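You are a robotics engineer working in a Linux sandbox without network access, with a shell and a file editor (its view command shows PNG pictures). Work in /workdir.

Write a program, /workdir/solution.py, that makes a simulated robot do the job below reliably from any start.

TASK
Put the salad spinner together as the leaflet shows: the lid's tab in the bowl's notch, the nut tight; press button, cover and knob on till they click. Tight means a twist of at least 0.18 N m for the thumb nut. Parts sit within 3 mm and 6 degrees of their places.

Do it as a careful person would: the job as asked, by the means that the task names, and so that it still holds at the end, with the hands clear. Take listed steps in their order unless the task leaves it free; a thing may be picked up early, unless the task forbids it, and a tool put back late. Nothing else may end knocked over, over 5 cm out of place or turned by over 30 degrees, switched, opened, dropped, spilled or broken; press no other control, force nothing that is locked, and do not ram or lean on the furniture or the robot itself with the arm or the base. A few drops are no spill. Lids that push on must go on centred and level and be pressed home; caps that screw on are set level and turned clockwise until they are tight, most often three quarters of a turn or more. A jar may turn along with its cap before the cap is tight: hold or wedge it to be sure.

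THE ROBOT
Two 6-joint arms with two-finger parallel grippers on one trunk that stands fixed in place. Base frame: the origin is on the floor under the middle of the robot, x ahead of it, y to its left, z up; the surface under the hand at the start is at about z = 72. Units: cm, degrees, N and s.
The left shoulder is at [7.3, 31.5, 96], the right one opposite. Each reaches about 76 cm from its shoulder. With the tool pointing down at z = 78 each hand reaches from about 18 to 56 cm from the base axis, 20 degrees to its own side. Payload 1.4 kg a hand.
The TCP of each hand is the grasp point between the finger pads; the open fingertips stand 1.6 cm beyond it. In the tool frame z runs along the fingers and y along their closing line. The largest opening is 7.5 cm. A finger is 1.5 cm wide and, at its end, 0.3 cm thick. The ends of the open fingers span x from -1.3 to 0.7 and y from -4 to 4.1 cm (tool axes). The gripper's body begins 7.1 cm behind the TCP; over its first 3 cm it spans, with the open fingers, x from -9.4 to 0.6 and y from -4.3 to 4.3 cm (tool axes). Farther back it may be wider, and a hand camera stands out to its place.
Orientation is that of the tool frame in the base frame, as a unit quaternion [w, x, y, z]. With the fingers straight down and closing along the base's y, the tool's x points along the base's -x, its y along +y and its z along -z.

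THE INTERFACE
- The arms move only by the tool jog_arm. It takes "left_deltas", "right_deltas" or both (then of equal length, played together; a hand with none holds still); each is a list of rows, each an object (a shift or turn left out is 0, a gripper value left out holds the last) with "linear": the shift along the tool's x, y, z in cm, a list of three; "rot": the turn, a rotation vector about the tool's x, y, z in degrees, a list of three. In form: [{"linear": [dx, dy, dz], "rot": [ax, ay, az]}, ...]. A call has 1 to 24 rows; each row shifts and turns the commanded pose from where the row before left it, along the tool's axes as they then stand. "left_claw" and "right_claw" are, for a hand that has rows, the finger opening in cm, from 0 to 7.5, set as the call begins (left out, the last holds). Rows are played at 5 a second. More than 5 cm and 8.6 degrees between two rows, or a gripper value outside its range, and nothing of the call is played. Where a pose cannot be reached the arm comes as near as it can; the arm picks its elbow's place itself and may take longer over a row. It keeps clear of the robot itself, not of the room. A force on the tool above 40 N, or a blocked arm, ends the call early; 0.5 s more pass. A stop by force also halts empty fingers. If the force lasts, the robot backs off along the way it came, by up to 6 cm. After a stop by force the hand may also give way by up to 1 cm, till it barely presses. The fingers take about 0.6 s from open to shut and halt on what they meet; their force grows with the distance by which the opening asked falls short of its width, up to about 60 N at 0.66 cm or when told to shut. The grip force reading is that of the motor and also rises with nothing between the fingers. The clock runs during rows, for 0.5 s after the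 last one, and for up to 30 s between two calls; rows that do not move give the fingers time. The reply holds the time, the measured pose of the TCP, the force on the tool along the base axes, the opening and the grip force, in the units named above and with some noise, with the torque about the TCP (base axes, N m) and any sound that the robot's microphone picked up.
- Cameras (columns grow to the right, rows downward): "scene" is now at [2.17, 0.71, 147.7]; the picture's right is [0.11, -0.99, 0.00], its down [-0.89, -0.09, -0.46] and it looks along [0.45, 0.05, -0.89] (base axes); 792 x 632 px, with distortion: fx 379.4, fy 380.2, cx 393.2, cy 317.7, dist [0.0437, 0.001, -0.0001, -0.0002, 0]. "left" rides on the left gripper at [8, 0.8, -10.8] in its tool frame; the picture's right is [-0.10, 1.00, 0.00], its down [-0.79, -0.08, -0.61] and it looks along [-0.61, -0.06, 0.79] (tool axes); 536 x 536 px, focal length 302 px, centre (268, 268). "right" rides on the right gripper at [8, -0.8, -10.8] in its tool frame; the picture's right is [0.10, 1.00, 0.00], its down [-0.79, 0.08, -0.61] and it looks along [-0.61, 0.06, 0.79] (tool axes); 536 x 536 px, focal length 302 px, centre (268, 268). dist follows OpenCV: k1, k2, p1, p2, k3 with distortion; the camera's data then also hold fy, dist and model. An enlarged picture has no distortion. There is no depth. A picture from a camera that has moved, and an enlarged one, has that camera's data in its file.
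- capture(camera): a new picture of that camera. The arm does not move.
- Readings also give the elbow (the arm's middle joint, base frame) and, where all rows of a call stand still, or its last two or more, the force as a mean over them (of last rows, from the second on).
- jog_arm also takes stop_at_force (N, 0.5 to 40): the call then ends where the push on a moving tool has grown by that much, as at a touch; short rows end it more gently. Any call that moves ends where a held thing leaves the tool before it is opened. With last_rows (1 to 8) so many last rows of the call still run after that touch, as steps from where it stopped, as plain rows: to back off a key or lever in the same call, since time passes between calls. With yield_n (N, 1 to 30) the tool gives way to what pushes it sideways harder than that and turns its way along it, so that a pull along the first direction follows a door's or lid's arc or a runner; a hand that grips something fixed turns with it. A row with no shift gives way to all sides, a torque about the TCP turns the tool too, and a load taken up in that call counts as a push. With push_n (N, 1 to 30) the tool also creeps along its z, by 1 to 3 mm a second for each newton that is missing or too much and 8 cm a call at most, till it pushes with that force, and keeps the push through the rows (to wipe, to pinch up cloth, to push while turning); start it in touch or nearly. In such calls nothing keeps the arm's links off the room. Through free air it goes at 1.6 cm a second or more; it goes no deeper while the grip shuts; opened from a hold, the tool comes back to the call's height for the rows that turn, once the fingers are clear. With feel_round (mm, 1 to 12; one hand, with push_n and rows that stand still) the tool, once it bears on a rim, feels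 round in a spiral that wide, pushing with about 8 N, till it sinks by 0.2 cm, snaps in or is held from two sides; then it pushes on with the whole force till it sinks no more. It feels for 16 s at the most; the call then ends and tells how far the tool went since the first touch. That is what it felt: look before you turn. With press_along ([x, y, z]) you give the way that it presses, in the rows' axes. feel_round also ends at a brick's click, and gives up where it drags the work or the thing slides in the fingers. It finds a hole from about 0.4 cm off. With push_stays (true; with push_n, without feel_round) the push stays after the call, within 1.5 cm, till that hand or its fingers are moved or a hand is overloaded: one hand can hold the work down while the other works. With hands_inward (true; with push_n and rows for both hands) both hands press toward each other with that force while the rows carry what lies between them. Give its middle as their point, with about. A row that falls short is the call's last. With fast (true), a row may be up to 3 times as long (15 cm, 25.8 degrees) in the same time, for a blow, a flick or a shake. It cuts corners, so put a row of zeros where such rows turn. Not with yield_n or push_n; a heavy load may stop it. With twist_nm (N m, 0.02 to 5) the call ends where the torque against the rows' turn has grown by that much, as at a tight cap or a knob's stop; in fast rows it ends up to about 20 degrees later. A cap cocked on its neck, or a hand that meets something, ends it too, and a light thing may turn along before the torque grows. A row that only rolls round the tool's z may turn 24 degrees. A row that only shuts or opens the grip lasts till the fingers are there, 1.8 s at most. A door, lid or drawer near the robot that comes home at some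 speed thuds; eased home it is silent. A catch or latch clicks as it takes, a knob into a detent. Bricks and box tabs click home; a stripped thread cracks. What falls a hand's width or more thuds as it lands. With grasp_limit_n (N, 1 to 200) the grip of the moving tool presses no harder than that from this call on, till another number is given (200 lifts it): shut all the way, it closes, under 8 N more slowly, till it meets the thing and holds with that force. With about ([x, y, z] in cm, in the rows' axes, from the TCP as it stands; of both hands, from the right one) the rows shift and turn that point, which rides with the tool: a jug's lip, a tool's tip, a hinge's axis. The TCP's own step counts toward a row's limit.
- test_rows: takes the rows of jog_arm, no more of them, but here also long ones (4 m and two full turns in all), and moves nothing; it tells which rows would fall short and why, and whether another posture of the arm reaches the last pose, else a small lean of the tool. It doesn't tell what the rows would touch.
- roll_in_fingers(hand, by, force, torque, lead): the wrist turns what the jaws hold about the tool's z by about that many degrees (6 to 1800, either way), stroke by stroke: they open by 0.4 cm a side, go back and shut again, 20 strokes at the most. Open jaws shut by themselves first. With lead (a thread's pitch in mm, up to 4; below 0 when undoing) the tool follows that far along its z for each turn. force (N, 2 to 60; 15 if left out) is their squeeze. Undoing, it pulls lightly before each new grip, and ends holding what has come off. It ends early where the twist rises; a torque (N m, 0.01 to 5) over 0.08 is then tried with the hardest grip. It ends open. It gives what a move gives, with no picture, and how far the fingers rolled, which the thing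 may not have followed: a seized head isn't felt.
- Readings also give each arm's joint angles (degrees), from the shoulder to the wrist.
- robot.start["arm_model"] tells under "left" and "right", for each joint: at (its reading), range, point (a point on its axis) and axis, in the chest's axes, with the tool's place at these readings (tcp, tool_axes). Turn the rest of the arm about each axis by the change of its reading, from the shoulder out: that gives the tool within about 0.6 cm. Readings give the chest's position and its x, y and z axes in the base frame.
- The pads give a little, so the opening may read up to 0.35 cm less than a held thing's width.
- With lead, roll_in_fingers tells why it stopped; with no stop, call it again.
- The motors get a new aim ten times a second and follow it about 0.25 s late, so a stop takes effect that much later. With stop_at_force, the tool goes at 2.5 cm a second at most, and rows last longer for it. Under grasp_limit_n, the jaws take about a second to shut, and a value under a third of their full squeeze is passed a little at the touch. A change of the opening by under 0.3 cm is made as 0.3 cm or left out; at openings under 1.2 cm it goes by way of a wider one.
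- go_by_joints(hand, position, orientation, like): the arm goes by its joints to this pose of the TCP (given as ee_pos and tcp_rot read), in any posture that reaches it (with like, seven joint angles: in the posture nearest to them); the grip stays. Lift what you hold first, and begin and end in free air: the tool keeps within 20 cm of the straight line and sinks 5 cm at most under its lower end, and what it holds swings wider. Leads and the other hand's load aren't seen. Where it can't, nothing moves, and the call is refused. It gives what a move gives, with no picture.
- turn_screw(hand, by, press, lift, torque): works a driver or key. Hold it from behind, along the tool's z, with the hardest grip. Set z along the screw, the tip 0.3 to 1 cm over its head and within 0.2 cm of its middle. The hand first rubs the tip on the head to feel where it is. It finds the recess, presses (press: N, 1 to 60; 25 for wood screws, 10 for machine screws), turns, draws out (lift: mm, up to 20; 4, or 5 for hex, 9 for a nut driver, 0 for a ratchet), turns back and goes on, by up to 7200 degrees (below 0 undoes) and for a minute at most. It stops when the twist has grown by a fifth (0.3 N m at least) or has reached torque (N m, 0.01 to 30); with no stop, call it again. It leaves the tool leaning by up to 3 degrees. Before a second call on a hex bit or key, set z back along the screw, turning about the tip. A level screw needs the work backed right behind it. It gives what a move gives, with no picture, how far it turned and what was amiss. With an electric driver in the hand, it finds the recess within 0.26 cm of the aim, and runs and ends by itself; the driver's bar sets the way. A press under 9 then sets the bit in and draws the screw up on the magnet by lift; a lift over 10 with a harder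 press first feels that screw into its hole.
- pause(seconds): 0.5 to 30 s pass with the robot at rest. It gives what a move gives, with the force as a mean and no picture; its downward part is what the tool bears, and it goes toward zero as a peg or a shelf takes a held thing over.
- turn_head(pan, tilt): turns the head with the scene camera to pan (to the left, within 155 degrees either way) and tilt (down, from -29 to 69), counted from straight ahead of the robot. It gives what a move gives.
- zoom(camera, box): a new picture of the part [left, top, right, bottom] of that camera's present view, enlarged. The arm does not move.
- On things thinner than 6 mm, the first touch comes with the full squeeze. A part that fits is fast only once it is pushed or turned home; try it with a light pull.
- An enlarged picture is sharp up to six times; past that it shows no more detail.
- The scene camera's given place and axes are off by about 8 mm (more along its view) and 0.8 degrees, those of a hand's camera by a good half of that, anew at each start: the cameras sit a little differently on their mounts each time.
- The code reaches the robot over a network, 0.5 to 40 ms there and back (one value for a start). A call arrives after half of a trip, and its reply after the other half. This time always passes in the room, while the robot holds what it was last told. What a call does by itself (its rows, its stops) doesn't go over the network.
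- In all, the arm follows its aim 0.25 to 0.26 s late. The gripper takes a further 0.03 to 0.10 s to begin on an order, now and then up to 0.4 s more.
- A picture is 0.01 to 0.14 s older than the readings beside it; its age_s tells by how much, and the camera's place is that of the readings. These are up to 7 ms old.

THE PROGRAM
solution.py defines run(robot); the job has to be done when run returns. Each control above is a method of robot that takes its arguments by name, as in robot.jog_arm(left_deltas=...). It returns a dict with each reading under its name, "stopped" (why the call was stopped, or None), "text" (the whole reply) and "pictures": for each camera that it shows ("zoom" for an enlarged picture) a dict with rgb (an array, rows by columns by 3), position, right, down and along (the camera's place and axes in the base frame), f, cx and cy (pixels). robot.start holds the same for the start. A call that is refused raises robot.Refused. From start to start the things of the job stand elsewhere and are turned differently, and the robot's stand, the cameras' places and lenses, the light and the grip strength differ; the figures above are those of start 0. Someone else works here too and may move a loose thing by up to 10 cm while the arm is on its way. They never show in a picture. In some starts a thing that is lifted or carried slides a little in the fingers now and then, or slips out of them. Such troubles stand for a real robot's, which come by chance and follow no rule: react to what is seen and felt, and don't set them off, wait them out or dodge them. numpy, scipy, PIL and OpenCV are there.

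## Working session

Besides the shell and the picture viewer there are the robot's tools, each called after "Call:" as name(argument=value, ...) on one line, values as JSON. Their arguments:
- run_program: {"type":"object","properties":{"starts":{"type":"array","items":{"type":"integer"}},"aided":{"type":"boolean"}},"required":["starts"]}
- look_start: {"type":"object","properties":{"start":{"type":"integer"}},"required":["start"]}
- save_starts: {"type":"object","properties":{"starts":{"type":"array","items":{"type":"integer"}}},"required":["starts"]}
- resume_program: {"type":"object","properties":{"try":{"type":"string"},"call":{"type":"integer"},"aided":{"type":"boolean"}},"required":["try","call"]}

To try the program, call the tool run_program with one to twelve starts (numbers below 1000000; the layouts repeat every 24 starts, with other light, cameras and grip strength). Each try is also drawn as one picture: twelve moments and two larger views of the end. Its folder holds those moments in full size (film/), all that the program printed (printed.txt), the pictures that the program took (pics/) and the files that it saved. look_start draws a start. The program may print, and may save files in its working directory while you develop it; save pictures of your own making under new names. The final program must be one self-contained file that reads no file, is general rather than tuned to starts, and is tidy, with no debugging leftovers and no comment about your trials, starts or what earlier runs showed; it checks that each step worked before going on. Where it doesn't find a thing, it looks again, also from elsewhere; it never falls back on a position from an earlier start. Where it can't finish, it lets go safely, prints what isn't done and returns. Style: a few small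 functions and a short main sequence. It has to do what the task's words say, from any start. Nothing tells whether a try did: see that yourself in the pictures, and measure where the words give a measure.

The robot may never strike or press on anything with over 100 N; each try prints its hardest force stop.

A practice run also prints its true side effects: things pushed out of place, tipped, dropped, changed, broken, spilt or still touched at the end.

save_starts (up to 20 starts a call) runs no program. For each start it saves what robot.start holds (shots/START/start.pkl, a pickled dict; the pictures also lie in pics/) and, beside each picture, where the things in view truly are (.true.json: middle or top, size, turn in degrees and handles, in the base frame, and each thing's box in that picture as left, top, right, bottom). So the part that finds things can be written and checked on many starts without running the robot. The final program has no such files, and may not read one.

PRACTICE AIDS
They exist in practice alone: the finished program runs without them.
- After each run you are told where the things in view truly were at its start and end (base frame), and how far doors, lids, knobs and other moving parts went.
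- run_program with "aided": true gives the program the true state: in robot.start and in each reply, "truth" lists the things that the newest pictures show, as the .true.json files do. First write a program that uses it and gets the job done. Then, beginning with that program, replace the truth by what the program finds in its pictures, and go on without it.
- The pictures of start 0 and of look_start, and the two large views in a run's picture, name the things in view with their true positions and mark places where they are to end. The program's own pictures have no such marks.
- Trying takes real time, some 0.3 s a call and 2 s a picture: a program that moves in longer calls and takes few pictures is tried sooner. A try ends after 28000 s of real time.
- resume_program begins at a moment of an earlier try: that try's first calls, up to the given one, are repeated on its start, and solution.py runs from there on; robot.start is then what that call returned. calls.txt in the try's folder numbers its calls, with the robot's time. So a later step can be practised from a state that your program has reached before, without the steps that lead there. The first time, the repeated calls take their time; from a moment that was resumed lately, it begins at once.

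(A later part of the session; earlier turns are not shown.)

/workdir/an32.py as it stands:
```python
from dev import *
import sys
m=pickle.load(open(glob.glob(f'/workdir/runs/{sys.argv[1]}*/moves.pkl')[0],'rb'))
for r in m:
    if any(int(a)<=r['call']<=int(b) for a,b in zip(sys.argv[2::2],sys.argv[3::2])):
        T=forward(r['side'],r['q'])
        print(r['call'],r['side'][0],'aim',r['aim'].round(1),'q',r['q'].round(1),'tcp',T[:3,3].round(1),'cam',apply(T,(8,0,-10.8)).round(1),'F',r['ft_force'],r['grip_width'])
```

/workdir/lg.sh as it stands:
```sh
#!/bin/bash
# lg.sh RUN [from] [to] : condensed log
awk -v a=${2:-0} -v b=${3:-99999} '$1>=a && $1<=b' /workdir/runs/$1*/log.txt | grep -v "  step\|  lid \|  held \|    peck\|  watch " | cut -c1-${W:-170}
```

```bash
cd /workdir && W=200 ./lg.sh 051_start30 495 815 | grep -v "      " | head -150
```

```text
 495  500   plan cover right home cost 5.33 q [  3.34  54.59   0.41 -34.33  20.34 -29.39] [  14.     58.53  -30.24  -39.09   34.37 -102.65] grip [0.99 0.   2.56]
 499  510   sight cover 0.94 (35.55 -20.26 72.49 t5.4 y-34.0) [-0.5  -0.08 -0.43 -0.04  0.79 -0.06]
 503  513   sight cover 0.93 (35.55 -20.21 72.65 t5.2 y-34.0) [-0.01  0.05  0.16  0.01  0.18  0.04]
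 506  516   sight cover 0.92 (35.57 -20.33 72.66 t5.3 y-33.9) [ 0.03 -0.12  0.    0.06 -0.09  0.08]
 507  517   at grip [-0.14  0.03 -0.04 -0.06  0.78  0.23]
 509  520   gripped 5.73 want 5.80 [-0.15  0.03 -0.04  0.04  0.84  0.12]
 512  522 == checkpoint held cover real 644 cpu 95
 519  531   align [ 0.06 -0.06  0.18 -4.5   0.71  0.17]
 521  533   align [-0.22  0.29 -1.   -0.99  0.96  0.13]
 523  534   align [ 0.01  0.11 -0.55  0.16 -0.14  0.16]
 525  536   align [-0.02  0.03  0.48  0.   -0.47  0.16]
 531  540   PECK cover 5.50 to [-0.38 -0.1   4.63 -0.06 -1.8   0.02]
 534  541   align [-0.01 -0.    0.41  0.64 -0.28 -0.09]
 536  542   align [ 0.15 -0.   -0.11  0.61 -0.35 -0.08]
 539  544   PECK cover 2.60 to [-0.06 -0.06  1.55  0.58 -0.65 -0.03]
 541  546   align [-0.1  -0.05 -0.62  0.69  0.66 -0.02]
 543  547   align [-0.2   0.01  0.41  0.94 -0.39 -0.07]
 545  548   align [ 0.14 -0.02  0.47  0.72 -1.34 -0.13]
 547  549   align [ 0.16 -0.06 -0.19  0.67 -0.18  0.01]
 549  550   align [-0.15 -0.05 -0.32  0.87  0.33 -0.07]
 551  551   align [-0.14 -0.02  0.09  0.89 -0.06 -0.07]
 553  552   align [ 0.08 -0.04  0.13  0.74 -0.75 -0.12]
 557  555   PECK cover 1.75 to [ 0.04 -0.08  1.18  0.68 -0.69 -0.06]
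 558  555   align [-0.07 -0.08  0.18  0.65 -0.36 -0.06]
 570  563   PECK cover 0.60 to [-0.17  0.17  0.55  2.71  0.38  0.07]
 572  565   align [-0.13  0.07 -0.39  1.89  0.59  0.14]
 574  566   align [-0.19 -0.09  0.03  1.26 -0.03  0.23]
 576  567   align [-0.01 -0.09  0.1   1.67 -0.34  0.1 ]
 578  568   align [ 0.02  0.02  0.13  1.98 -0.4   0.09]
 580  569   align [-0.04  0.02  0.12  1.92 -0.1   0.08]
 582  570   align [-0.08 -0.08 -0.02  1.4   0.03 -0.03]
 584  571   align [ 0.07 -0.12 -0.02  1.39 -0.51 -0.06]
 586  572   align [ 0.07  0.07  0.23  2.38 -0.37  0.17]
 588  573   align [-0.15  0.11  0.25  2.39  0.07  0.14]
 601  582   PECK cover 0.60 to [0.05 0.03 0.32 3.   0.01 0.14]
 603  583   align [ 0.1  -0.08 -0.33  2.38 -0.27 -0.13]
 605  584   align [-0.08 -0.11  0.55  2.54 -0.87  0.28]
 607  585   align [-0.13  0.    0.51  3.11 -0.24  0.22]
 609  586   align [ 0.05  0.   -0.09  2.83 -0.27  0.24]
 621  595   PECK cover 0.60 to [ 0.17  0.28  0.42  5.11 -0.73  0.61]
 623  596   align [ 0.09  0.13 -0.14  3.93 -0.46  0.66]
 625  597   align [ 0.01 -0.08  0.11  3.17 -0.08  0.05]
 637  605   PECK cover 0.60 to [ 0.16  0.23  0.47  5.25  0.07 -0.14]
 639  606   align [ 0.01  0.06 -0.41  3.99  0.14 -0.12]
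 641  608   align [-0.13 -0.09 -0.08  3.37 -0.22  0.02]
 643  608   align [ 0.04 -0.1   0.07  3.44 -1.28  0.28]
 645  610   align [-0.01 -0.01  0.18  3.79 -0.86  0.16]
 647  611   align [-0.07  0.    0.15  3.84 -0.46  0.09]
 649  612   align [-0.05 -0.07 -0.27  3.42 -0.21 -0.05]
 651  613   align [-0.05 -0.1  -0.31  3.36 -0.29 -0.13]
 653  614   align [ 0.01 -0.08  0.06  3.59 -0.86 -0.11]
 662  620   PECK cover 0.60 to [ 0.05  0.24  0.47  5.2  -0.72  0.75]
 664  621   align [ 0.02 -0.05 -0.23  1.42  0.08  0.57]
 668  624   PECK cover 0.60 to [ 0.22 -0.35  0.62  0.7  -0.46 -0.39]
 670  625   align [-0.02 -0.22 -0.09  1.7   0.05  0.18]
 672  626   align [-0.26 -0.01  0.15  2.63  0.39  0.12]
 674  627   align [ 0.04  0.06  0.31  2.84 -0.29 -0.1 ]
 676  628   align [ 0.05 -0.01  0.21  2.35 -0.41  0.1 ]
 678  629   align [-0.11 -0.07  0.04  2.2  -0.09  0.22]
 680  630   align [-0.08 -0.06 -0.17  2.39  0.15  0.08]
 682  631   align [-0.03  0.02 -0.06  2.78 -0.12  0.06]
 684  632   align [ 0.05  0.   -0.05  2.53 -0.34  0.06]
 692  638   PECK cover 0.60 to [-0.    0.03  0.3   2.51 -0.06  0.05]
 694  639   align [ 0.04  0.07 -0.55  2.09  0.29  0.21]
 696  640   align [-0.18 -0.04  0.15  1.7  -0.04  0.21]
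 698  641   align [-0.14 -0.07  0.2   1.68  0.09  0.26]
 700  642   align [-0.01 -0.07 -0.13  1.75 -0.05  0.06]
 702  643   align [ 0.13 -0.04 -0.06  1.88 -0.14 -0.12]
 704  644   align [ 0.08 -0.04 -0.07  1.85  0.14 -0.09]
 706  645   align [ 0.05 -0.04 -0.07  1.82 -0.12  0.12]
 717  652   PECK cover 0.60 to [ 0.08  0.02  0.33  3.   -0.41  0.35]
 719  654   align [ 0.03 -0.03 -0.49  2.5  -0.1  -0.44]
 721  655   align [-0.1  -0.09  0.15  2.31 -0.74 -0.22]
 723  656   align [-0.08 -0.08  0.3   2.49 -0.88 -0.23]
 725  657   align [ 0.1  -0.03  0.09  2.66 -1.15 -0.07]
 727  658   align [ 0.08  0.   -0.05  2.66 -1.28  0.1 ]
 729  659   align [-0.09  0.   -0.09  2.71 -0.69  0.04]
 731  660   align [-0.   -0.01 -0.08  2.81 -0.64 -0.41]
 739  666   PECK cover 0.60 to [ 0.02  0.04  0.32  2.91 -0.37  0.45]
 741  667   align [ 0.07 -0.03 -0.54  2.47  0.21  1.09]
 743  668   align [-0.14 -0.11 -0.05  2.42  0.87  0.54]
 745  669   align [-0.06 -0.1   0.19  2.63  0.76  0.2 ]
 747  670   align [ 0.1  -0.02  0.28  2.93  0.36  0.36]
 749  671   align [ 0.08 -0.01 -0.01  2.93  0.73  0.42]
 751  672   align [ 0.   -0.01 -0.29  2.83  1.04  0.36]
 753  673   align [-0.   -0.01 -0.28  2.83  1.    0.33]
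 755  674   align [-0.   -0.01  0.15  2.93  0.4   0.28]
 759  677   PECK cover 0.60 to [-0.04 -0.02  0.52  2.85  0.98 -0.56]
 761  678   align [-0.02 -0.08 -0.31  2.56  0.36 -0.91]
 763  680   align [ 0.08 -0.13  0.58  2.74 -1.42 -0.27]
 765  681   align [ 0.05 -0.01  0.62  3.32 -1.38  0.2 ]
 767  682   align [-0.    0.01 -0.12  2.98 -0.92  0.32]
 769  683   align [-0.03 -0.02 -0.18  2.81 -0.65  0.04]
 771  684   align [-0.01 -0.02 -0.18  2.78 -0.54 -0.14]
 773  685   align [-0.04 -0.03 -0.08  2.8  -0.61 -0.22]
 781  690   PECK cover 0.60 to [-0.01  0.28  0.43  4.78 -0.56  1.15]
 783  692   align [-0.05  0.04 -0.23  3.35 -0.01  1.53]
 785  693   align [-0.11 -0.05  0.48  3.07  0.73  0.6 ]
 787  694   align [-0.07 -0.07  0.44  3.16  0.9   0.45]
 789  695   align [ 0.08 -0.07 -0.21  3.23  1.15  0.41]
 791  696   align [ 0.11 -0.   -0.21  3.42  0.99  0.42]
 793  697   align [-0.02  0.   -0.22  3.36  1.55  0.39]
 795  698   align [-0.18 -0.07 -0.28  3.18  1.77  0.31]
 797  699   align [-0.17 -0.08 -0.16  3.11  1.33  0.55]
 799  700   align [ 0.06 -0.07  0.06  3.27  0.7   0.47]
 811  708   PECK cover 0.60 to [ 0.06  0.17  0.46  4.76  0.99 -0.54]
 811  708   MISHAP cover it would not go on
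```

```bash
cd /workdir && awk '$1>=556 && $1<=604' runs/051_start30/log.txt | cut -c1-210; python an32.py 051_start30 570 592
```

```text
 556  555       peck 1.21 lag [-0.05  1.36 -0.24  0.24  0.36 -0.17]
 557  555   lid 0.83 [-0.13 -0.01 -0.15 -0.    0.15 -0.1 ]
 557  555   held 0.94 [ 0.   -0.    0.   -0.06 -0.06 -0.02] opening 5.73
 557  555   PECK cover 1.75 to [ 0.04 -0.08  1.18  0.68 -0.69 -0.06]
 558  555   lid 0.85 [0.02 0.   0.04 0.01 0.06 0.  ]
 558  555   held 0.94 [ 0.   -0.    0.   -0.01 -0.01 -0.  ] opening 5.73
 558  555   align [-0.07 -0.08  0.18  0.65 -0.36 -0.06]
 559  556       peck 0.51 lag [-0.04  1.54 -0.13 -0.01  0.31 -0.15]
 560  557       peck 0.55 lag [-0.05  1.74 -0.13 -0.02  0.11 -0.15]
 561  558       peck 0.57 lag [-0.06  1.97 -0.13  0.01 -0.07 -0.15]
 562  558       peck 0.59 lag [-0.11  2.22 -0.11  0.01 -0.08 -0.15]
 563  559       peck 0.71 lag [-0.02  2.14  0.   -1.04 -0.68 -0.15]
 564  560       peck 0.71 lag [ 0.    2.44  0.01 -1.29 -0.68 -0.15]
 565  560       peck 0.72 lag [ 0.05  2.61  0.05 -1.47 -0.98 -0.25]
 566  561       step [ 0.    0.55  0.   -0.38  0.    0.  ] went [-0.02 -0.    0.    0.    0.2  -0.1 ] lag [-0.05  2.17 -0.13 -1.17  0.2  -0.06]
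 567  562       step [ 0.    0.62  0.   -0.43  0.    0.  ] went [-0.02  0.06 -0.01 -0.09  0.21  0.  ] lag [-0.05  2.16 -0.12 -1.12  0.19 -0.16]
 568  563       step [ 0.    0.63  0.   -0.44  0.    0.  ] went [-0.02  0.04 -0.   -0.02  0.18 -0.  ] lag [-0.05  2.2  -0.13 -1.21  0.22 -0.15]
 569  563       step [ 0.    0.65  0.   -0.45  0.    0.  ] went [-0.01  0.05 -0.02  0.    0.11  0.  ] lag [-0.07  2.21 -0.11 -1.24  0.29 -0.16]
 570  563   lid 0.84 [-0.01  0.01 -0.06 -0.02  0.01  0.01]
 570  563   held 0.93 [-0.   -0.   -0.   -0.03  0.06  0.02] opening 5.73
 570  563   PECK cover 0.60 to [-0.17  0.17  0.55  2.71  0.38  0.07]
 571  565       step [ 0.   -1.01  0.    0.24 -1.02  0.36] went [-0.02 -0.61 -0.19  0.68 -0.82  0.39] lag [-0.05 -2.84  0.06  0.31 -1.09  0.7 ]
 572  565   lid 0.81 [ 0.04 -0.08  0.34 -0.09 -0.19  0.08]
 572  565   held 0.93 [-0.  -0.   0.  -0.1  0.  -0. ] opening 5.73
 572  565   align [-0.13  0.07 -0.39  1.89  0.59  0.14]
 573  566       step [ 0.   -0.54  0.   -0.26 -0.41  0.  ] went [-0.   -0.53 -0.01  0.1  -0.59  0.2 ] lag [-0.07 -2.42 -0.12 -1.16 -0.71 -0.36]
 574  566   lid 0.85 [ 0.05  0.05 -0.1   0.01  0.01 -0.04]
 574  566   held 0.94 [ 0.    0.    0.    0.   -0.03 -0.01] opening 5.73
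 574  566   align [-0.19 -0.09  0.03  1.26 -0.03  0.23]
 575  567       step [ 0.    0.2   0.   -0.64  0.37 -0.35] went [-0.03  0.25  0.09 -0.69  0.51 -0.4 ] lag [-0.04  1.54 -0.22 -1.04  1.55 -0.99]
 576  567   lid 0.82 [-0.06  0.06 -0.14  0.15  0.22 -0.11]
 576  567   held 0.94 [ 0.    0.   -0.    0.05 -0.02 -0.  ] opening 5.73
 576  567   align [-0.01 -0.09  0.1   1.67 -0.34  0.1 ]
 577  568       step [0.   0.   0.   0.   0.22 0.  ] went [ 0.01 -0.02 -0.05 -0.09  0.28 -0.1 ] lag [-0.08 -0.41 -0.08 -0.07  1.57 -0.04]
 578  568   lid 0.85 [ 0.02 -0.04  0.08  0.   -0.03  0.  ]
 578  568   held 0.93 [ 0.   -0.   -0.    0.02 -0.    0.01] opening 5.73
 578  568   align [ 0.02  0.02  0.13  1.98 -0.4   0.09]
 579  569       step [ 0.    0.    0.    0.21 -0.23  0.  ] went [-0.01  0.01 -0.01  0.39 -0.11 -0.  ] lag [-0.06 -0.43 -0.12  0.57 -0.93 -0.14]
 580  569   lid 0.85 [-0.04 -0.04 -0.05 -0.05  0.07 -0.04]
 580  569   held 0.93 [ 0.    0.   -0.    0.01 -0.02 -0.  ] opening 5.73
 580  569   align [-0.04  0.02  0.12  1.92 -0.1   0.08]
 581  570       step [ 0.    0.    0.    0.   -0.22  0.  ] went [ 0.02 -0.01 -0.02  0.09 -0.5  -0.  ] lag [-0.09 -0.41 -0.11 -0.29 -0.59 -0.14]
 582  570   lid 0.84 [ 0.06  0.02  0.01 -0.03 -0.06  0.03]
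 582  570   held 0.93 [-0.   -0.    0.   -0.07  0.01 -0.01] opening 5.73
 582  570   align [-0.08 -0.08 -0.02  1.4   0.03 -0.03]
 583  571       step [ 0.    0.    0.   -0.26  0.24  0.  ] went [ 0.03  0.   -0.02 -0.72  0.   -0.  ] lag [-0.11 -0.43 -0.11 -0.61  1.83 -0.14]
 584  571   lid 0.85 [ 0.08  0.09  0.07  0.06 -0.19  0.08]
 584  571   held 0.93 [0. 0. 0. 0. 0. 0.] opening 5.73
 584  571   align [ 0.07 -0.12 -0.02  1.39 -0.51 -0.06]
 585  572       step [0.   0.   0.   0.16 0.4  0.  ] went [-0.04 -0.02  0.1   0.21  1.    0.  ] lag [-0.03 -0.4  -0.23  0.61  1.3  -0.15]
 586  572   lid 0.85 [-0.21 -0.05 -0.04  0.04  0.18 -0.09]
 586  572   held 0.94 [-0.    0.   -0.    0.08  0.02  0.01] opening 5.73
 586  572   align [ 0.07  0.07  0.23  2.38 -0.37  0.17]
 587  573       step [ 0.    0.    0.    0.46 -0.48  0.  ] went [-0.01  0.02 -0.06  0.43 -0.1   0.01] lag [-0.06 -0.44 -0.07  0.66 -1.11 -0.15]
 588  573   lid 0.83 [ 0.12 -0.05 -0.06 -0.08 -0.05 -0.  ]
 588  573   held 0.94 [-0.    0.   -0.    0.02  0.04  0.01] opening 5.73
 588  573   align [-0.15  0.11  0.25  2.39  0.07  0.14]
 589  574       step [ 0.    0.    0.   -0.16 -0.69  0.  ] went [-0.02 -0.01 -0.03 -0.02 -0.8   0.1 ] lag [-0.06 -0.41 -0.1  -0.98 -0.8  -0.24]
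 590  574       peck 0.44 lag [-0.07  1.65 -0.22 -0.08  0.18 -0.14]
 591  575       peck 0.46 lag [-0.07  1.91 -0.18 -0.07  0.16 -0.14]
 592  576       peck 0.48 lag [-0.05  2.07 -0.22  0.01 -0.25 -0.14]
 593  577       peck 0.47 lag [-0.05  2.25 -0.24 -1.01 -0.65 -0.15]
 594  578       peck 0.82 lag [-0.02  1.95 -0.14 -0.89 -1.04 -0.14]
 595  578       peck 0.83 lag [-0.04  2.21 -0.11 -0.88 -1.06 -0.14]
 596  579       peck 0.86 lag [-0.02  2.46 -0.13 -1.19 -1.14 -0.14]
 597  580       step [ 0.    0.25  0.   -0.17  0.    0.  ] went [-0.    0.01 -0.09  0.01  0.1  -0.1 ] lag [-0.07  1.84 -0.04 -1.22  0.27 -0.05]
 598  580       step [ 0.    0.32  0.   -0.23  0.    0.  ] went [-0.   -0.01 -0.    0.    0.    0.  ] lag [-0.07  1.93 -0.13 -1.27  0.36 -0.14]
 599  581       step [ 0.    0.33  0.   -0.23  0.    0.  ] went [0. 0. 0. 0. 0. 0.] lag [-0.07  1.93 -0.13 -1.27  0.37 -0.14]
 600  582       step [ 0.    0.33  0.   -0.23  0.    0.  ] went [-0.    0.   -0.01 -0.01 -0.    0.1 ] lag [-0.07  1.93 -0.12 -1.27  0.37 -0.24]
 601  582   lid 0.85 [-0.1   0.16 -0.09  0.03 -0.05  0.11]
 601  582   held 0.93 [ 0.   -0.    0.   -0.15 -0.05 -0.01] opening 5.73
 601  582   PECK cover 0.60 to [0.05 0.03 0.32 3.   0.01 0.14]
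 602  583       step [ 0.   -1.16  0.    0.91 -0.48  0.71] went [-0.03 -1.08 -0.22  0.58 -0.62  0.39] lag [-0.05 -2.53  0.09  0.98 -0.73  1.05]
 603  583   lid 0.80 [ 0.16 -0.04  0.56 -0.02 -0.31  0.14]
 603  583   held 0.93 [ 0.   -0.    0.   -0.04 -0.01 -0.01] opening 5.73
 603  583   align [ 0.1  -0.08 -0.33  2.38 -0.27 -0.13]
 604  584       step [ 0.   -0.32  0.    0.22  0.23  0.16] went [-0.04 -0.74  0.08  0.5   0.12  0.5 ] lag [-0.04 -2.01 -0.2   0.37  1.7   0.39]
571 r aim [  12.    55.1  -26.3  -42.3   40.8 -100.9] q [  12.    57.9  -26.4  -42.6   41.9 -101.6] tcp [54.4 -5.1 85.9] cam [53.7 -6.6 99.2] F [1.3, 0.6, -2.2] 5.73
573 r aim [  12.    55.   -26.5  -43.7   40.6 -101.8] q [  12.    57.4  -26.4  -42.5   41.3 -101.4] tcp [54.5 -5.1 86.2] cam [53.7 -6.6 99.5] F [1.5, 0.2, -1.8] 5.73
575 r aim [  11.9   59.2  -26.5  -44.2   43.4 -102.8] q [  12.    57.7  -26.3  -43.2   41.8 -101.8] tcp [54.6 -5.1 86.1] cam [53.8 -6.6 99.4] F [-3.9, -0.2, -0.3] 5.73
577 r aim [  11.9   57.2  -26.4  -43.4   43.7 -101.9] q [  12.    57.6  -26.4  -43.3   42.1 -101.9] tcp [54.6 -5.  86.2] cam [53.8 -6.6 99.6] F [-0.1, -0.1, -0.4] 5.73
579 r aim [  11.9   57.2  -26.5  -42.3   41.1 -102. ] q [  12.    57.6  -26.4  -42.9   42.  -101.9] tcp [54.5 -5.1 86.2] cam [53.8 -6.7 99.5] F [-0.7, -0.5, -0.8] 5.73
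581 r aim [  11.9   57.2  -26.5  -43.1   40.9 -102. ] q [  12.    57.6  -26.4  -42.8   41.5 -101.9] tcp [54.5 -5.1 86.1] cam [53.8 -6.6 99.4] F [0.2, -0.1, 0.3] 5.73
583 r aim [  11.9   57.2  -26.5  -44.1   43.3 -102. ] q [  12.    57.6  -26.4  -43.5   41.5 -101.9] tcp [54.7 -5.  86.1] cam [53.8 -6.6 99.5] F [3.2, 0.1, 0.3] 5.73
585 r aim [  12.    57.2  -26.5  -42.7   43.8 -102. ] q [  12.    57.6  -26.3  -43.3   42.5 -101.9] tcp [54.6 -5.  86.3] cam [53.8 -6.7 99.6] F [-1.4, 0.4, -0.4] 5.73
587 r aim [  11.9   57.2  -26.4  -42.2   41.3 -102. ] q [  12.    57.6  -26.4  -42.9   42.4 -101.9] tcp [54.5 -5.  86.3] cam [53.8 -6.7 99.6] F [1.0, 0.3, 0.1] 5.73
589 r aim [  11.9   57.2  -26.5  -43.9   40.8 -102. ] q [  12.    57.6  -26.4  -42.9   41.6 -101.8] tcp [54.6 -5.1 86.1] cam [53.8 -6.6 99.5] F [0.1, -0.3, -0.4] 5.73
590 r aim [  11.9   59.8  -26.5  -43.1   42.  -101.9] q [  12.    58.1  -26.3  -43.    41.8 -101.8] tcp [54.5 -5.1 85.7] cam [53.8 -6.6 99. ] F [-4.1, -0.3, 1.3] 5.73
591 r aim [  11.9   60.1  -26.5  -43.1   42.  -101.9] q [  12.    58.2  -26.3  -43.    41.8 -101.8] tcp [54.5 -5.1 85.7] cam [53.8 -6.7 99. ] F [-1.8, 0.1, 1.3] 5.73
592 r aim [  11.9   60.4  -26.5  -43.1   42.  -101.9] q [  11.9   58.3  -26.3  -43.1   42.2 -101.8] tcp [54.4 -5.1 85.6] cam [53.8 -6.7 99. ] F [-4.6, -0.6, 2.7] 5.73
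```

```bash
cd /workdir && cat > an43.sh <<'E'
#!/bin/bash
# last align before each peck
for d in /workdir/runs/$1_start*; do echo "$(basename $d) $(grep "plan $2" $d/log.txt | tail -1 | cut -c12-190)"; awk -v p="$2" '/ align /{a=$0; n++} /PECK/{ if (index($0,"PECK " p)) {sub(/.*align/,"",a); s=$0; sub(/.*PECK/,"",s); print "   n=" n, a, s}; n=0} /MISHAP/{print}' $d/log.txt | grep -v "$3"; done
E
chmod +x an43.sh; ./an43.sh 051 cover "5.50 to\|2.60 to" | cut -c1-170 | grep -v "^$" | awk '/start30/{s=1} /start32/{s=0} !s'
```

```text
051_start25  plan cover left home cost 4.40 q [ -44.04   35.6    44.56 -129.24  -10.8   -11.87] [-21.    56.88 -33.54 -48.16 -44.52 -58.94] grip [-0.87  0.    3.09]
   n=1  [ 0.1   0.08 -0.09  0.2  -0.42  0.06]  cover 1.75 to [-0.21  0.08  0.95  0.23 -0.21  0.11]
   n=3  [-0.02 -0.02 -0.1  -0.12 -0.1   0.12]  cover 0.60 to [-0.09 -0.02  0.13 -0.39 -0.22 -0.15]
051_start32  plan cover right home cost 4.05 q [ 41.84  62.01 -21.3  -76.65  20.52  24.58] [  9.43  54.65 -33.65 -29.99  39.66  75.68] grip [ 0.77 -0.    2.73]
   n=2  [-0.05  0.02  0.22 -0.96 -0.46  0.02]  cover 1.75 to [-0.07  0.03  0.85 -0.99 -0.39  0.17]
   n=1  [ 0.02  0.02 -0.08 -1.01 -0.19  0.2 ]  cover 0.60 to [-0.04  0.01  0.28 -1.02 -0.07 -0.12]
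   n=9  [ 0.18  0.01  0.15 -0.9  -0.37  0.07]  cover 0.60 to [ 0.02  0.05  0.1  -0.54  0.34  0.19]
 709  732   MISHAP crank the right arm stopped in row 6 (right hand): the held thing left the tool; the commanded pose is now the measured one
051_start33 
 404  352   MISHAP lid it would not go on
 643  539   MISHAP lid it would not go on
 902  733   MISHAP lid it would not go on
1114  903   MISHAP lid it would not go on
1345 1079   MISHAP lid it would not go on
1579 1261   MISHAP lid it would not go on
1812 1438   MISHAP lid it would not go on
2038 1613   MISHAP lid it would not go on
051_start35  plan cover right home cost 5.31 q [ 28.04  30.25  38.12 -81.4  -38.24 -79.3 ] [ 20.01  54.29 -32.9  -41.03  39.05  67.02] grip [ 0.77 -0.    2.73]
 272  279   MISHAP bush it is not where it was
   n=9  [ 0.37  0.08  0.17 -0.3  -1.76 -0.26]  cover 1.75 to [-0.24  0.05  0.87 -0.45 -0.9  -0.03]
   n=1  [-0.03  0.03 -0.06 -0.45 -0.73 -0.47]  cover 0.60 to [-0.05  0.    0.41 -0.5  -0.88 -0.37]
   n=3  [-0.06 -0.    0.17 -0.5  -1.   -0.01]  cover 0.60 to [ 0.04  0.06  0.33 -0.34 -1.1   0.09]
   n=4  [-0.07  0.01 -0.03 -0.26 -1.    0.09]  cover 0.60 to [ 0.31  0.06  0.33 -0.39 -1.89  0.49]
   n=6  [-0.05  0.04 -0.12 -0.43 -0.58  0.08]  cover 0.60 to [ 0.03  0.04  0.14 -0.1  -0.74 -0.15]
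051_start36 
  70   73   MISHAP basket it is not where it was
051_start37  plan cover right home cost 4.22 q [  48.46   33.68   43.57 -122.56   10.22    8.09] [ 18.45  57.37 -36.62 -39.09  43.76  64.36] grip [ 0.88 -0.    2.66]
   n=1  [-0.13  0.03 -0.07 -0.03  0.02  0.7 ]  cover 1.75 to [-0.3  -0.01  1.03 -0.17 -0.35  0.37]
   n=2  [-0.02  0.01  0.08  0.05 -0.28 -0.08]  cover 0.60 to [-0.06  0.01  0.11  0.03  0.08 -0.01]
051_start38  plan cover right home cost 3.77 q [ -0.96  38.75  19.32 -53.17  -0.29   1.2 ] [  8.26  53.18 -28.61 -29.27  14.34 -97.57] grip [0.57 0.   2.84]
 235  242   MISHAP bush it is not where it was
 347  376   MISHAP small gear it has slipped
   n=8  [-0.04  0.    0.14  0.97 -0.86  0.05]  cover 1.75 to [-0.25  0.01  0.63  1.02 -0.59  0.03]
   n=3  [ 0.01  0.    0.23  1.02 -0.97  0.02]  cover 0.60 to [ 0.09  0.03  0.16  1.37 -0.73 -0.13]
051_start39  plan cover right home cost 4.94 q [ 36.72  40.62  26.99 -59.96 -24.68  49.71] [  4.53  58.03 -33.91 -25.79  25.72 -92.35] grip [0.79 0.   2.72]
 383  411   MISHAP large gear it is not where it was
   n=2  [-0.   -0.07  0.15 -0.1  -0.41 -0.16]  cover 1.75 to [-0.23 -0.08  0.85 -0.2   0.06 -0.16]
   n=2  [ 0.04 -0.03  0.25  0.05 -0.68 -0.11]  cover 0.60 to [-0.02  0.01  0.29  0.05 -0.17 -0.07]
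   n=6  [ 0.03 -0.01  0.15  0.47 -0.47 -0.01]  cover 0.60 to [-0.05 -0.02  0.41  0.31 -0.07  0.07]
   n=3  [-0.08 -0.02  0.11  0.69 -0.31  0.01]  cover 0.60 to [-0.02  0.1   0.27  1.15 -0.03  0.35]
   n=3  [ 0.02 -0.06  0.24  0.81 -0.11 -0.13]  cover 0.60 to [-0.02  0.02  0.43  1.01  0.38 -0.39]
   n=3  [-0.02 -0.07  0.11  0.87 -0.41 -0.07]  cover 0.60 to [-0.01 -0.    0.17  0.9  -0.15  0.57]
051_start40  plan cover left home cost 3.87 q [-60.89  47.4    7.34 -84.26  34.54  59.6 ] [-24.05  54.57 -31.56 -48.95 -35.33 -60.01] grip [-0.77  0.    2.73]
   n=6  [-0.01  0.02  0.15  0.38 -1.12  0.14]  cover 1.75 to [-0.19 -0.09  1.17  0.05 -1.42  0.02]
   n=1  [-0.03  0.   -0.05  0.21 -0.89  0.48]  cover 0.60 to [-0.    0.01  0.23  0.22 -1.01  0.61]
051_start53  plan cover left home cost 3.76 q [ -37.96   32.19   47.03 -125.53  -10.99   -8.14] [-21.74  57.56 -36.59 -44.14 -41.64 -57.61] grip [-0.88  0.    2.66]
   n=6  [ 0.1   0.06 -0.02 -0.04 -1.03  0.08]  cover 1.75 to [-0.2   0.05  1.02  0.05 -0.48  0.08]
   n=2  [ 0.08 -0.02 -0.   -0.1  -0.09  0.01]  cover 0.60 to [ 0.05 -0.03  0.13 -0.32 -0.22  0.22]
051_start55  plan cover right home cost 4.27 q [ 23.59  39.97  20.55 -53.47 -15.43  23.18] [  8.49  54.51 -32.43 -26.73  13.6  -99.64] grip [0.57 0.   2.84]
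 245  248   MISHAP bush it is not where it was
   n=1  [ 0.1  -0.1  -0.14 -1.06 -0.44 -0.65]  cover 1.75 to [-0.01 -0.08  1.37 -1.08 -0.94 -0.61]
   n=1  [ 0.02 -0.08 -0.22 -1.   -0.25 -0.62]  cover 1.75 to [-0.18 -0.15  1.02 -1.07 -0.51 -0.6 ]
   n=3  [-0.1   0.02 -0.11 -0.84 -0.24 -0.13]  cover 0.60 to [-0.06  0.02  0.4  -0.68 -0.45 -0.16]
   n=2  [-0.08  0.01  0.19 -0.59 -0.52  0.02]  cover 0.60 to [-0.17  0.01  0.41 -0.48 -0.2   0.14]
   n=2  [-0.08 -0.03  0.1  -0.49 -0.51 -0.1 ]  cover 0.60 to [-0.16  0.02  0.4  -0.41 -0.26  0.29]
   n=2  [-0.04  0.04  0.05 -0.51 -0.4   0.1 ]  cover 0.60 to [-0.12  0.02  0.39 -0.24 -0.13 -0.19]
   n=4  [-0.06  0.02 -0.05 -0.27 -0.37 -0.13]  cover 0.60 to [-0.15  0.01  0.4  -0.12 -0.18  0.42]
   n=2  [-0.06 -0.01  0.16 -0.12  0.04 -0.24]  cover 0.60 to [-0.15 -0.01  0.37 -0.19  0.42 -0.74]
   n=2  [-0.03 -0.02  0.08  0.04 -0.35  0.13]  cover 0.60 to [-0.09 -0.02  0.16  0.05  0.08  0.07]
```

```bash
cd /workdir && W=200 ./lg.sh 051_start30 828 912 | grep -v "      " | head -40;  W=200 ./lg.sh 051_start30 975 1108 | grep -v "      " 
```

```text
 828  730   plan cover right home cost 6.06 q [  3.37  54.26   1.41 -34.77  20.48 -29.52] [  13.97   59.45  -32.03  -37.78   34.46 -101.87] grip [0.99 0.   2.56]
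 832  739   sight cover 0.94 (35.17 -20.25 72.52 t5.1 y-34.0) [-0.51 -0.11 -0.38 -0.12  0.85  0.02]
 836  742   sight cover 0.93 (35.15 -20.16 72.56 t4.9 y-33.9) [-0.03  0.09  0.04 -0.    0.2   0.1 ]
 839  745   sight cover 0.92 (35.28 -20.21 72.62 t5.3 y-33.9) [ 0.14 -0.05  0.06  0.17 -0.41  0.  ]
 840  746   at grip [-0.04  0.01  0.03 -0.14  0.23  0.45]
 842  749   gripped 5.73 want 5.80 [-0.09  0.03 -0.06 -0.13  0.29  0.47]
 845  751 == checkpoint held cover real 952 cpu 133
 846  755    REPLY jog_arm ['stopped in row 9 (right hand): the held thing left the tool; the commanded pose is now the measured one']
 846  755   MISHAP cover the right arm stopped in row 9 (right hand): the held thing left the tool; the commanded pose is now the measured one
 853  763   track lid 0.83 [ 0.   -0.   -0.    0.11  0.    0.01]
 854  763   refind cover 0.05 (38.21 -18.69 76.91 t7.8 y145.8)
 856  763   find cover [36.9 -5.4 74.5] 0.95 (37.19 -5.06 72.10 t0.1 y36.3)
 857  763   plan cover right to (30.00 -23.00 72.80 t0.0 y45.0) cost 8.49 q [ 40.18  35.5   23.75 -81.51  -0.77  -1.03] [ 15.2   12.76  60.81 -93.39  10.32  30.94] grip [-0.3   0.    2.92]
 862  776   sight cover 0.89 (36.86 -5.27 71.77 t0.6 y36.0) [-0.19 -0.23 -0.64 -0.39  0.39 -0.25]
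 866  780   sight cover 0.90 (36.90 -5.28 71.77 t0.6 y36.0) [ 0.04 -0.01  0.01  0.08  0.08 -0.03]
 869  783   sight cover 0.87 (36.95 -5.23 71.90 t0.6 y35.8) [ 0.06  0.05  0.13 -0.12 -0.23 -0.17]
 870  784   at grip [-0.11  0.05 -0.02  0.15 -0.25 -0.04]
 872  788   gripped 5.76 want 5.80 [-0.25  0.01 -0.12  0.16  0.02 -0.2 ]
 875  790 == checkpoint held cover real 979 cpu 141
 885  802   laid (30.33 -22.77 72.03 t1.1 y45.3) lowest 71.94
 892  812   track lid 0.83 [-0.   0.  -0.   0.1 -0.  -0. ]
 893  812   refind cover 0.86 (30.50 -22.98 72.08 t0.1 y44.9)
 894  812   plan cover right home cost 6.72 q [ 26.97  52.51   7.58 -33.67  -8.68  18.21] [  15.21   59.65  -35.2   -34.1    29.45 -102.54] grip [0.89 0.   2.65]
 899  823   sight cover 0.94 (29.88 -23.17 72.05 t0.9 y45.0) [-0.5  -0.28 -0.35 -0.23  0.8   0.14]
 903  826   sight cover 0.92 (29.92 -23.12 72.15 t0.9 y45.2) [ 0.04  0.04  0.1  -0.15 -0.    0.19]
 906  829   sight cover 0.91 (30.00 -23.04 72.15 t0.9 y45.1) [ 0.08  0.08  0.    0.18 -0.03 -0.11]
 907  830   at grip [-0.02 -0.03 -0.08 -0.85  0.89  0.28]
 909  833   gripped 5.73 want 5.80 [-0.06  0.01 -0.08 -0.85  1.01  0.37]
 912  835 == checkpoint held cover real 1008 cpu 145
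 976  882   align [-0.16 -0.19  0.17  0.29 -0.05 -0.17]
 978  883   align [-0.17 -0.11  0.17  0.57  0.11  0.06]
 980  884   align [-0.11  0.02 -0.32  1.03  0.35  0.06]
 982  885   align [ 0.06  0.05 -0.27  0.93 -0.29  0.02]
 984  886   align [-0.01  0.03 -0.08  0.77 -0.28 -0.  ]
 990  890   PECK cover 0.60 to [ 0.01  0.04  0.19  1.38 -0.33  0.05]
 995  893   down [ 0.05  0.03  0.23  1.47 -0.43  0.01]
 995  893 == checkpoint down cover real 1076 cpu 155
 996  894   press 3 [-2.7, -1.3, 5.0] [-0.11, -0.05, 0.03] dq [-0.02  0.07 -0.    0.22 -0.09  0.  ]
 997  895   press 6 [0.9, 0.4, 8.1] [-0.19, -0.02, 0.02] dq [ 0.05  0.24 -0.05  0.27 -0.4  -0.01]
 998  896   press 9 [2.8, -0.1, 13.9] [-0.49, -0.18, -0.09] dq [ 0.02  0.34 -0.05  0.28 -0.51 -0.01]
 999  896   press 12 [2.4, 0.8, 16.1] [-0.44, -0.17, -0.09] dq [ 0.03  0.38  0.16  0.17 -0.51 -0.01]
1000  897   press 15 [-1.6, 0.8, 18.0] [-0.36, -0.16, -0.09] dq [-0.    0.43  0.29  0.18 -0.61  0.09]
1001  898   press 18 [-1.6, -0.5, 19.8] [-0.29, -0.15, -0.02] dq [ 0.01  0.51  0.27  0.27 -0.7   0.09]
1002  899   press 21 [-2.6, -0.6, 21.6] [-0.29, -0.28, -0.07] dq [ 0.07  0.67  0.3   0.42 -0.8   0.1 ]
1003  899   press 24 [0.0, 0.8, 25.3] [-0.26, -0.13, -0.01] dq [ 0.07  0.8   0.4   0.4  -0.91  0.1 ]
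1004  900   press 27 [3.5, 2.0, 27.6] [-0.21, -0.1, 0.02] dq [ 0.06  1.41  0.38  0.47 -1.01  0.09]
1005  901   MISHAP cover it did not click
1013  915   laid (29.75 -23.21 72.26 t1.1 y44.8) lowest 72.16
1021  926   track lid 0.84 [-0.1   0.1  -0.    0.1  -0.   -0.25]
1022  926   refind cover 0.87 (30.27 -23.16 72.10 t0.1 y44.9)
1023  926   plan cover right home cost 7.27 q [ 26.88  52.14   8.45 -34.12  -8.73  18.29] [  15.37   59.14  -34.22  -34.8    29.4  -103.  ] grip [0.89 0.   2.65]
1028  936   sight cover 0.95 (29.73 -23.37 72.12 t0.8 y44.9) [-0.43 -0.3  -0.29 -0.06  0.67  0.09]
1032  939   sight cover 0.92 (29.79 -23.41 72.18 t0.8 y44.8) [ 0.06 -0.05  0.06 -0.24 -0.07 -0.16]
1035  941   sight cover 0.92 (29.81 -23.30 72.17 t0.8 y45.0) [ 0.02  0.11 -0.01  0.08  0.07  0.22]
1037  943   at grip [ 0.08 -0.05  0.06 -0.33  0.71  0.23]
1039  946   gripped 5.73 want 5.80 [ 0.08 -0.05 -0.05 -0.39  0.63  0.13]
1042  948 == checkpoint held cover real 1114 cpu 158
1050  961   align [ 0.04 -0.12  0.41 -0.27 -0.08  0.24]
1056  965   PECK cover 5.50 to [-0.07 -0.14  4.5  -0.26 -2.1   0.22]
1058  966   align [-0.01 -0.11  0.34  0.24  0.37  0.3 ]
1060  967   align [-0.02 -0.   -0.18  0.74  0.6   0.29]
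1065  970   PECK cover 2.60 to [-0.28  0.06  1.77  1.08  0.25  0.22]
1067  971   align [-0.08  0.   -0.34  0.81  0.47  0.14]
1069  972   align [ 0.23 -0.06  0.25  0.78 -0.62 -0.1 ]
1071  974   align [ 0.04 -0.07  0.22  0.82  0.32  0.25]
1077  978   PECK cover 1.75 to [-0.22 -0.04  0.93  0.8   0.22  0.17]
1079  979   align [-0.13 -0.03 -0.01  0.73  0.22  0.14]
1081  980   align [ 0.03 -0.04  0.07  0.74 -0.34  0.12]
1085  982   PECK cover 0.60 to [-0.03 -0.01  0.18  0.71  0.02  0.21]
1090  985   down [ 0.02  0.04  0.19  0.91 -0.16  0.24]
1090  985 == checkpoint down cover real 1151 cpu 163
1091  986   press 3 [3.5, 0.0, 6.7] [-0.15, 0.02, 0.02] dq [ 0.04  0.1  -0.01  0.09 -0.09 -0.  ]
1092  987   press 6 [1.2, 0.1, 8.2] [-0.16, -0.09, 0.0] dq [-0.01  0.2   0.08  0.08 -0.3  -0.  ]
1093  988   press 9 [3.4, -0.3, 14.2] [-0.35, -0.23, -0.07] dq [ 0.03  0.3   0.1   0.1  -0.29  0.  ]
1094  989   press 12 [-1.8, 0.0, 14.1] [-0.27, -0.24, -0.03] dq [-0.01  0.35  0.17  0.29 -0.39 -0.  ]
1095  989   press 15 [-2.1, 0.0, 17.7] [-0.31, -0.26, -0.11] dq [ 0.01  0.4   0.3   0.2  -0.5   0.1 ]
1096  990   press 18 [-0.7, 0.2, 19.7] [-0.23, -0.24, -0.05] dq [-0.02  0.52  0.26  0.25 -0.61  0.19]
1097  991   press 21 [-0.5, -0.5, 22.9] [-0.24, -0.27, 0.01] dq [ 0.03  0.59  0.59  0.29 -0.69  0.2 ]
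1098  992   press 24 [-0.8, 0.3, 24.6] [-0.26, -0.18, 0.0] dq [ 0.05  0.78  0.58  0.29 -0.71  0.2 ]
1099  992    REPLY go_by_joints ['heard: snap']
1099  992   press 27 [2.1, 1.0, 25.8] [-0.22, -0.22, -0.03] dq [ 0.1   1.39  0.49  0.3  -0.9   0.2 ]
1105  997   INSPECT cover 0.92 (55.05 -4.15 82.31 t0.4 y-88.1) [0.   0.   0.26] yaw 0.27
1108 1006 == checkpoint cover real 1167 cpu 165
```

```bash
cd /workdir && for d in runs/04[6-9]_start* runs/05*_start*; do echo "$(basename $d): $(awk '/checkpoint down/{p=$6} /heard: snap/{s=1} / press /{if(s){gsub(/[\[\],]/,""); printf "%s %s(%s) ",p,$4,$7; s=0}} /did not click/{printf "NOCLICK "}' $d/log.txt)"; done; grep -h "blocked" runs/*/log.txt | cut -c1-200 | head -20
```

```text
046_start2: 
047_start2: 
048_start2: 
049_start0: button 9(11.0) cover 22(24.9) knob 15(16.8) 
049_start10: 
049_start4: 
049_start7: 
050_start28: button 9(12.3) cover 21(22.4) knob 18(17.3) 
050_start29: button 9(9.8) 
050_start31: button 12(15.0) 
050_start34: button 12(15.4) cover 21(23.3) knob 15(14.5) 
051_start25: button 9(10.6) cover 15(17.7) 
051_start30: button 9(10.3) NOCLICK cover 27(25.8) 
051_start32: button 9(10.0) cover 21(22.5) 
051_start33: 
051_start35: button 12(15.2) cover 21(21.8) 
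051_start36: 
051_start37: button 9(11.3) cover 18(18.9) 
051_start38: button 9(12.4) cover 18(20.2) 
051_start39: button 12(14.2) cover 24(25.0) 
051_start40: button 9(10.5) cover 15(16.3) 
051_start53: button 9(10.3) cover 21(22.3) 
051_start55: button 9(10.9) cover 21(22.7) 
 397  466    REPLY jog_arm stopped in row 6 (left hand): the arm was blocked; the commanded pose is now the measured one ['stops so far: 1', 'stopped in row 6 (left hand): the arm was blocked; the com
 487  564    REPLY jog_arm ['stopped in row 6 (left hand): the arm was blocked; the commanded pose is now the measured one']
 809 1033    REPLY jog_arm ['stopped in row 13 (right hand): the arm was blocked; the commanded pose is now the measured one']
<run_path>.Mishap: the right arm stopped in row 13 (right hand): the arm was blocked; the commanded pose is now the measured one
 571  574    REPLY go_by_joints ['stopped (right hand): the arm was blocked; the commanded pose is now the measured one']
 571  574   MISHAP cover the right arm stopped (right hand): the arm was blocked; the commanded pose is now the measured one
 653  655    REPLY go_by_joints ['stopped (right hand): the arm was blocked; the commanded pose is now the measured one']
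 653  655   MISHAP cover the right arm stopped (right hand): the arm was blocked; the commanded pose is now the measured one
 958 1056    REPLY jog_arm ['stopped in row 24 (right hand): the arm was blocked; the commanded pose is now the measured one']
1009 1134    REPLY jog_arm ['stopped in row 24 (right hand): the arm was blocked; the commanded pose is now the measured one']
 598  592    REPLY go_by_joints ['stopped (left hand): the arm was blocked; the commanded pose is now the measured one']
 598  592   MISHAP cover the left arm stopped (left hand): the arm was blocked; the commanded pose is now the measured oneawk: fatal: cannot open file `runs/047_start2/log.txt' for reading: No such file or directory
awk: fatal: cannot open file `runs/048_start2/log.txt' for reading: No such file or directory
```

```bash
cd /workdir && grep -l "blocked" runs/*/log.txt; for f in $(grep -l "go_by_joints.*blocked" runs/*/log.txt); do echo $f; grep -B6 -A2 "go_by_joints.*blocked" $f | cut -c1-190; done; cat an32.py
```

```text
runs/021_start1/log.txt
runs/022_start1/log.txt
runs/038_start1/log.txt
runs/044_start2/log.txt
runs/045_start2/log.txt
runs/049_start0/log.txt
runs/044_start2/log.txt
 565  569   press 9 [3.7, -0.5, 13.5] [-0.21, 0.07, 0.09] dq [-0.08  0.38  0.16 -0.13  0.18  0.01]
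 566  570   press 12 [1.5, 0.0, 15.1] [-0.17, 0.11, 0.0] dq [-0.1   0.41  0.28 -0.03  0.19  0.01]
 567  571   press 15 [-0.2, -0.3, 16.5] [-0.13, 0.13, 0.01] dq [-0.08  0.52  0.3   0.09  0.17  0.  ]
 568  572   press 18 [0.4, -0.2, 20.5] [-0.07, 0.07, 0.03] dq [-0.04  0.68  0.54  0.15  0.08  0.01]
 569  572   press 22 [2.4, -0.1, 24.3] [-0.03, 0.09, -0.02] dq [-0.05  0.81  0.49  0.18 -0.02  0.01]
 570  573   press 26 [2.6, 1.4, 25.8] [0.02, 0.01, 0.04] dq [-0.02  1.49  0.47  0.28 -0.01  0.  ]
 571  574    REPLY go_by_joints ['stopped (right hand): the arm was blocked; the commanded pose is now the measured one']
 571  574   MISHAP cover the right arm stopped (right hand): the arm was blocked; the commanded pose is now the measured one
 579  584   laid (31.82 23.71 71.69 t2.6 y-134.3) lowest 71.48
--
 647  650   press 6 [0.9, -0.2, 8.9] [-0.09, 0.05, -0.05] dq [ 0.05  0.27 -0.23  0.38 -0.19  0.  ]
 648  651   press 9 [2.4, 1.1, 14.3] [-0.21, 0.12, -0.04] dq [ 0.01  0.16  0.3  -0.09 -0.09 -0.1 ]
 649  652   press 12 [0.2, -0.6, 15.6] [-0.13, 0.1, -0.02] dq [ 0.03  0.28  0.27  0.28 -0.09  0.  ]
 650  653   press 15 [1.7, 1.2, 17.9] [-0.15, 0.18, 0.0] dq [ 0.07  0.45  0.31  0.43 -0.19 -0.01]
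 651  654   press 18 [1.5, 0.5, 20.1] [-0.08, 0.14, -0.04] dq [ 0.03  0.57  0.61  0.42 -0.21 -0.  ]
 652  654   press 22 [-0.8, 0.1, 23.4] [0.03, 0.05, -0.03] dq [ 0.1   0.69  0.59  0.5  -0.3   0.  ]
 653  655    REPLY go_by_joints ['stopped (right hand): the arm was blocked; the commanded pose is now the measured one']
 653  655   MISHAP cover the right arm stopped (right hand): the arm was blocked; the commanded pose is now the measured one
 660  665   laid (32.09 24.03 71.77 t2.4 y-136.4) lowest 71.57
runs/049_start0/log.txt
 592  588   press 9 [-5.9, 2.0, 10.2] [-0.19, -0.35, 0.13] dq [ 0.07 -0.02  0.4   0.21  0.19 -0.1 ]
 593  588   press 12 [-4.3, 1.3, 13.7] [-0.26, -0.42, 0.1] dq [ 0.02 -0.19  0.81  0.11  0.21 -0.2 ]
 594  589   press 15 [-6.7, 2.1, 17.4] [-0.3, -0.56, 0.14] dq [-0.01 -0.03  0.6   0.42  0.29 -0.3 ]
 595  590   press 18 [-4.5, 2.4, 21.3] [-0.32, -0.61, 0.15] dq [ 0.02 -0.13  0.89  0.41  0.3  -0.3 ]
 596  591   press 22 [-4.5, 3.1, 24.7] [-0.4, -0.75, 0.15] dq [ 0.01  0.35  0.48  1.21  0.4  -0.4 ]
 597  591   press 26 [-4.2, 1.1, 27.3] [-0.31, -0.75, 0.0] dq [ 0.02  0.97  0.7   1.32  0.5  -0.6 ]
 598  592    REPLY go_by_joints ['stopped (left hand): the arm was blocked; the commanded pose is now the measured one']
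 598  592   MISHAP cover the left arm stopped (left hand): the arm was blocked; the commanded pose is now the measured one
 605  602   laid (38.75 8.07 72.45 t1.2 y-78.3) lowest 72.37
from dev import *
import sys
m=pickle.load(open(glob.glob(f'/workdir/runs/{sys.argv[1]}*/moves.pkl')[0],'rb'))
for r in m:
    if any(int(a)<=r['call']<=int(b) for a,b in zip(sys.argv[2::2],sys.argv[3::2])):
        T=forward(r['side'],r['q'])
        print(r['call'],r['side'][0],'aim',r['aim'].round(1),'q',r['q'].round(1),'tcp',T[:3,3].round(1),'cam',apply(T,(8,0,-10.8)).round(1),'F',r['ft_force'],r['grip_width'])
```

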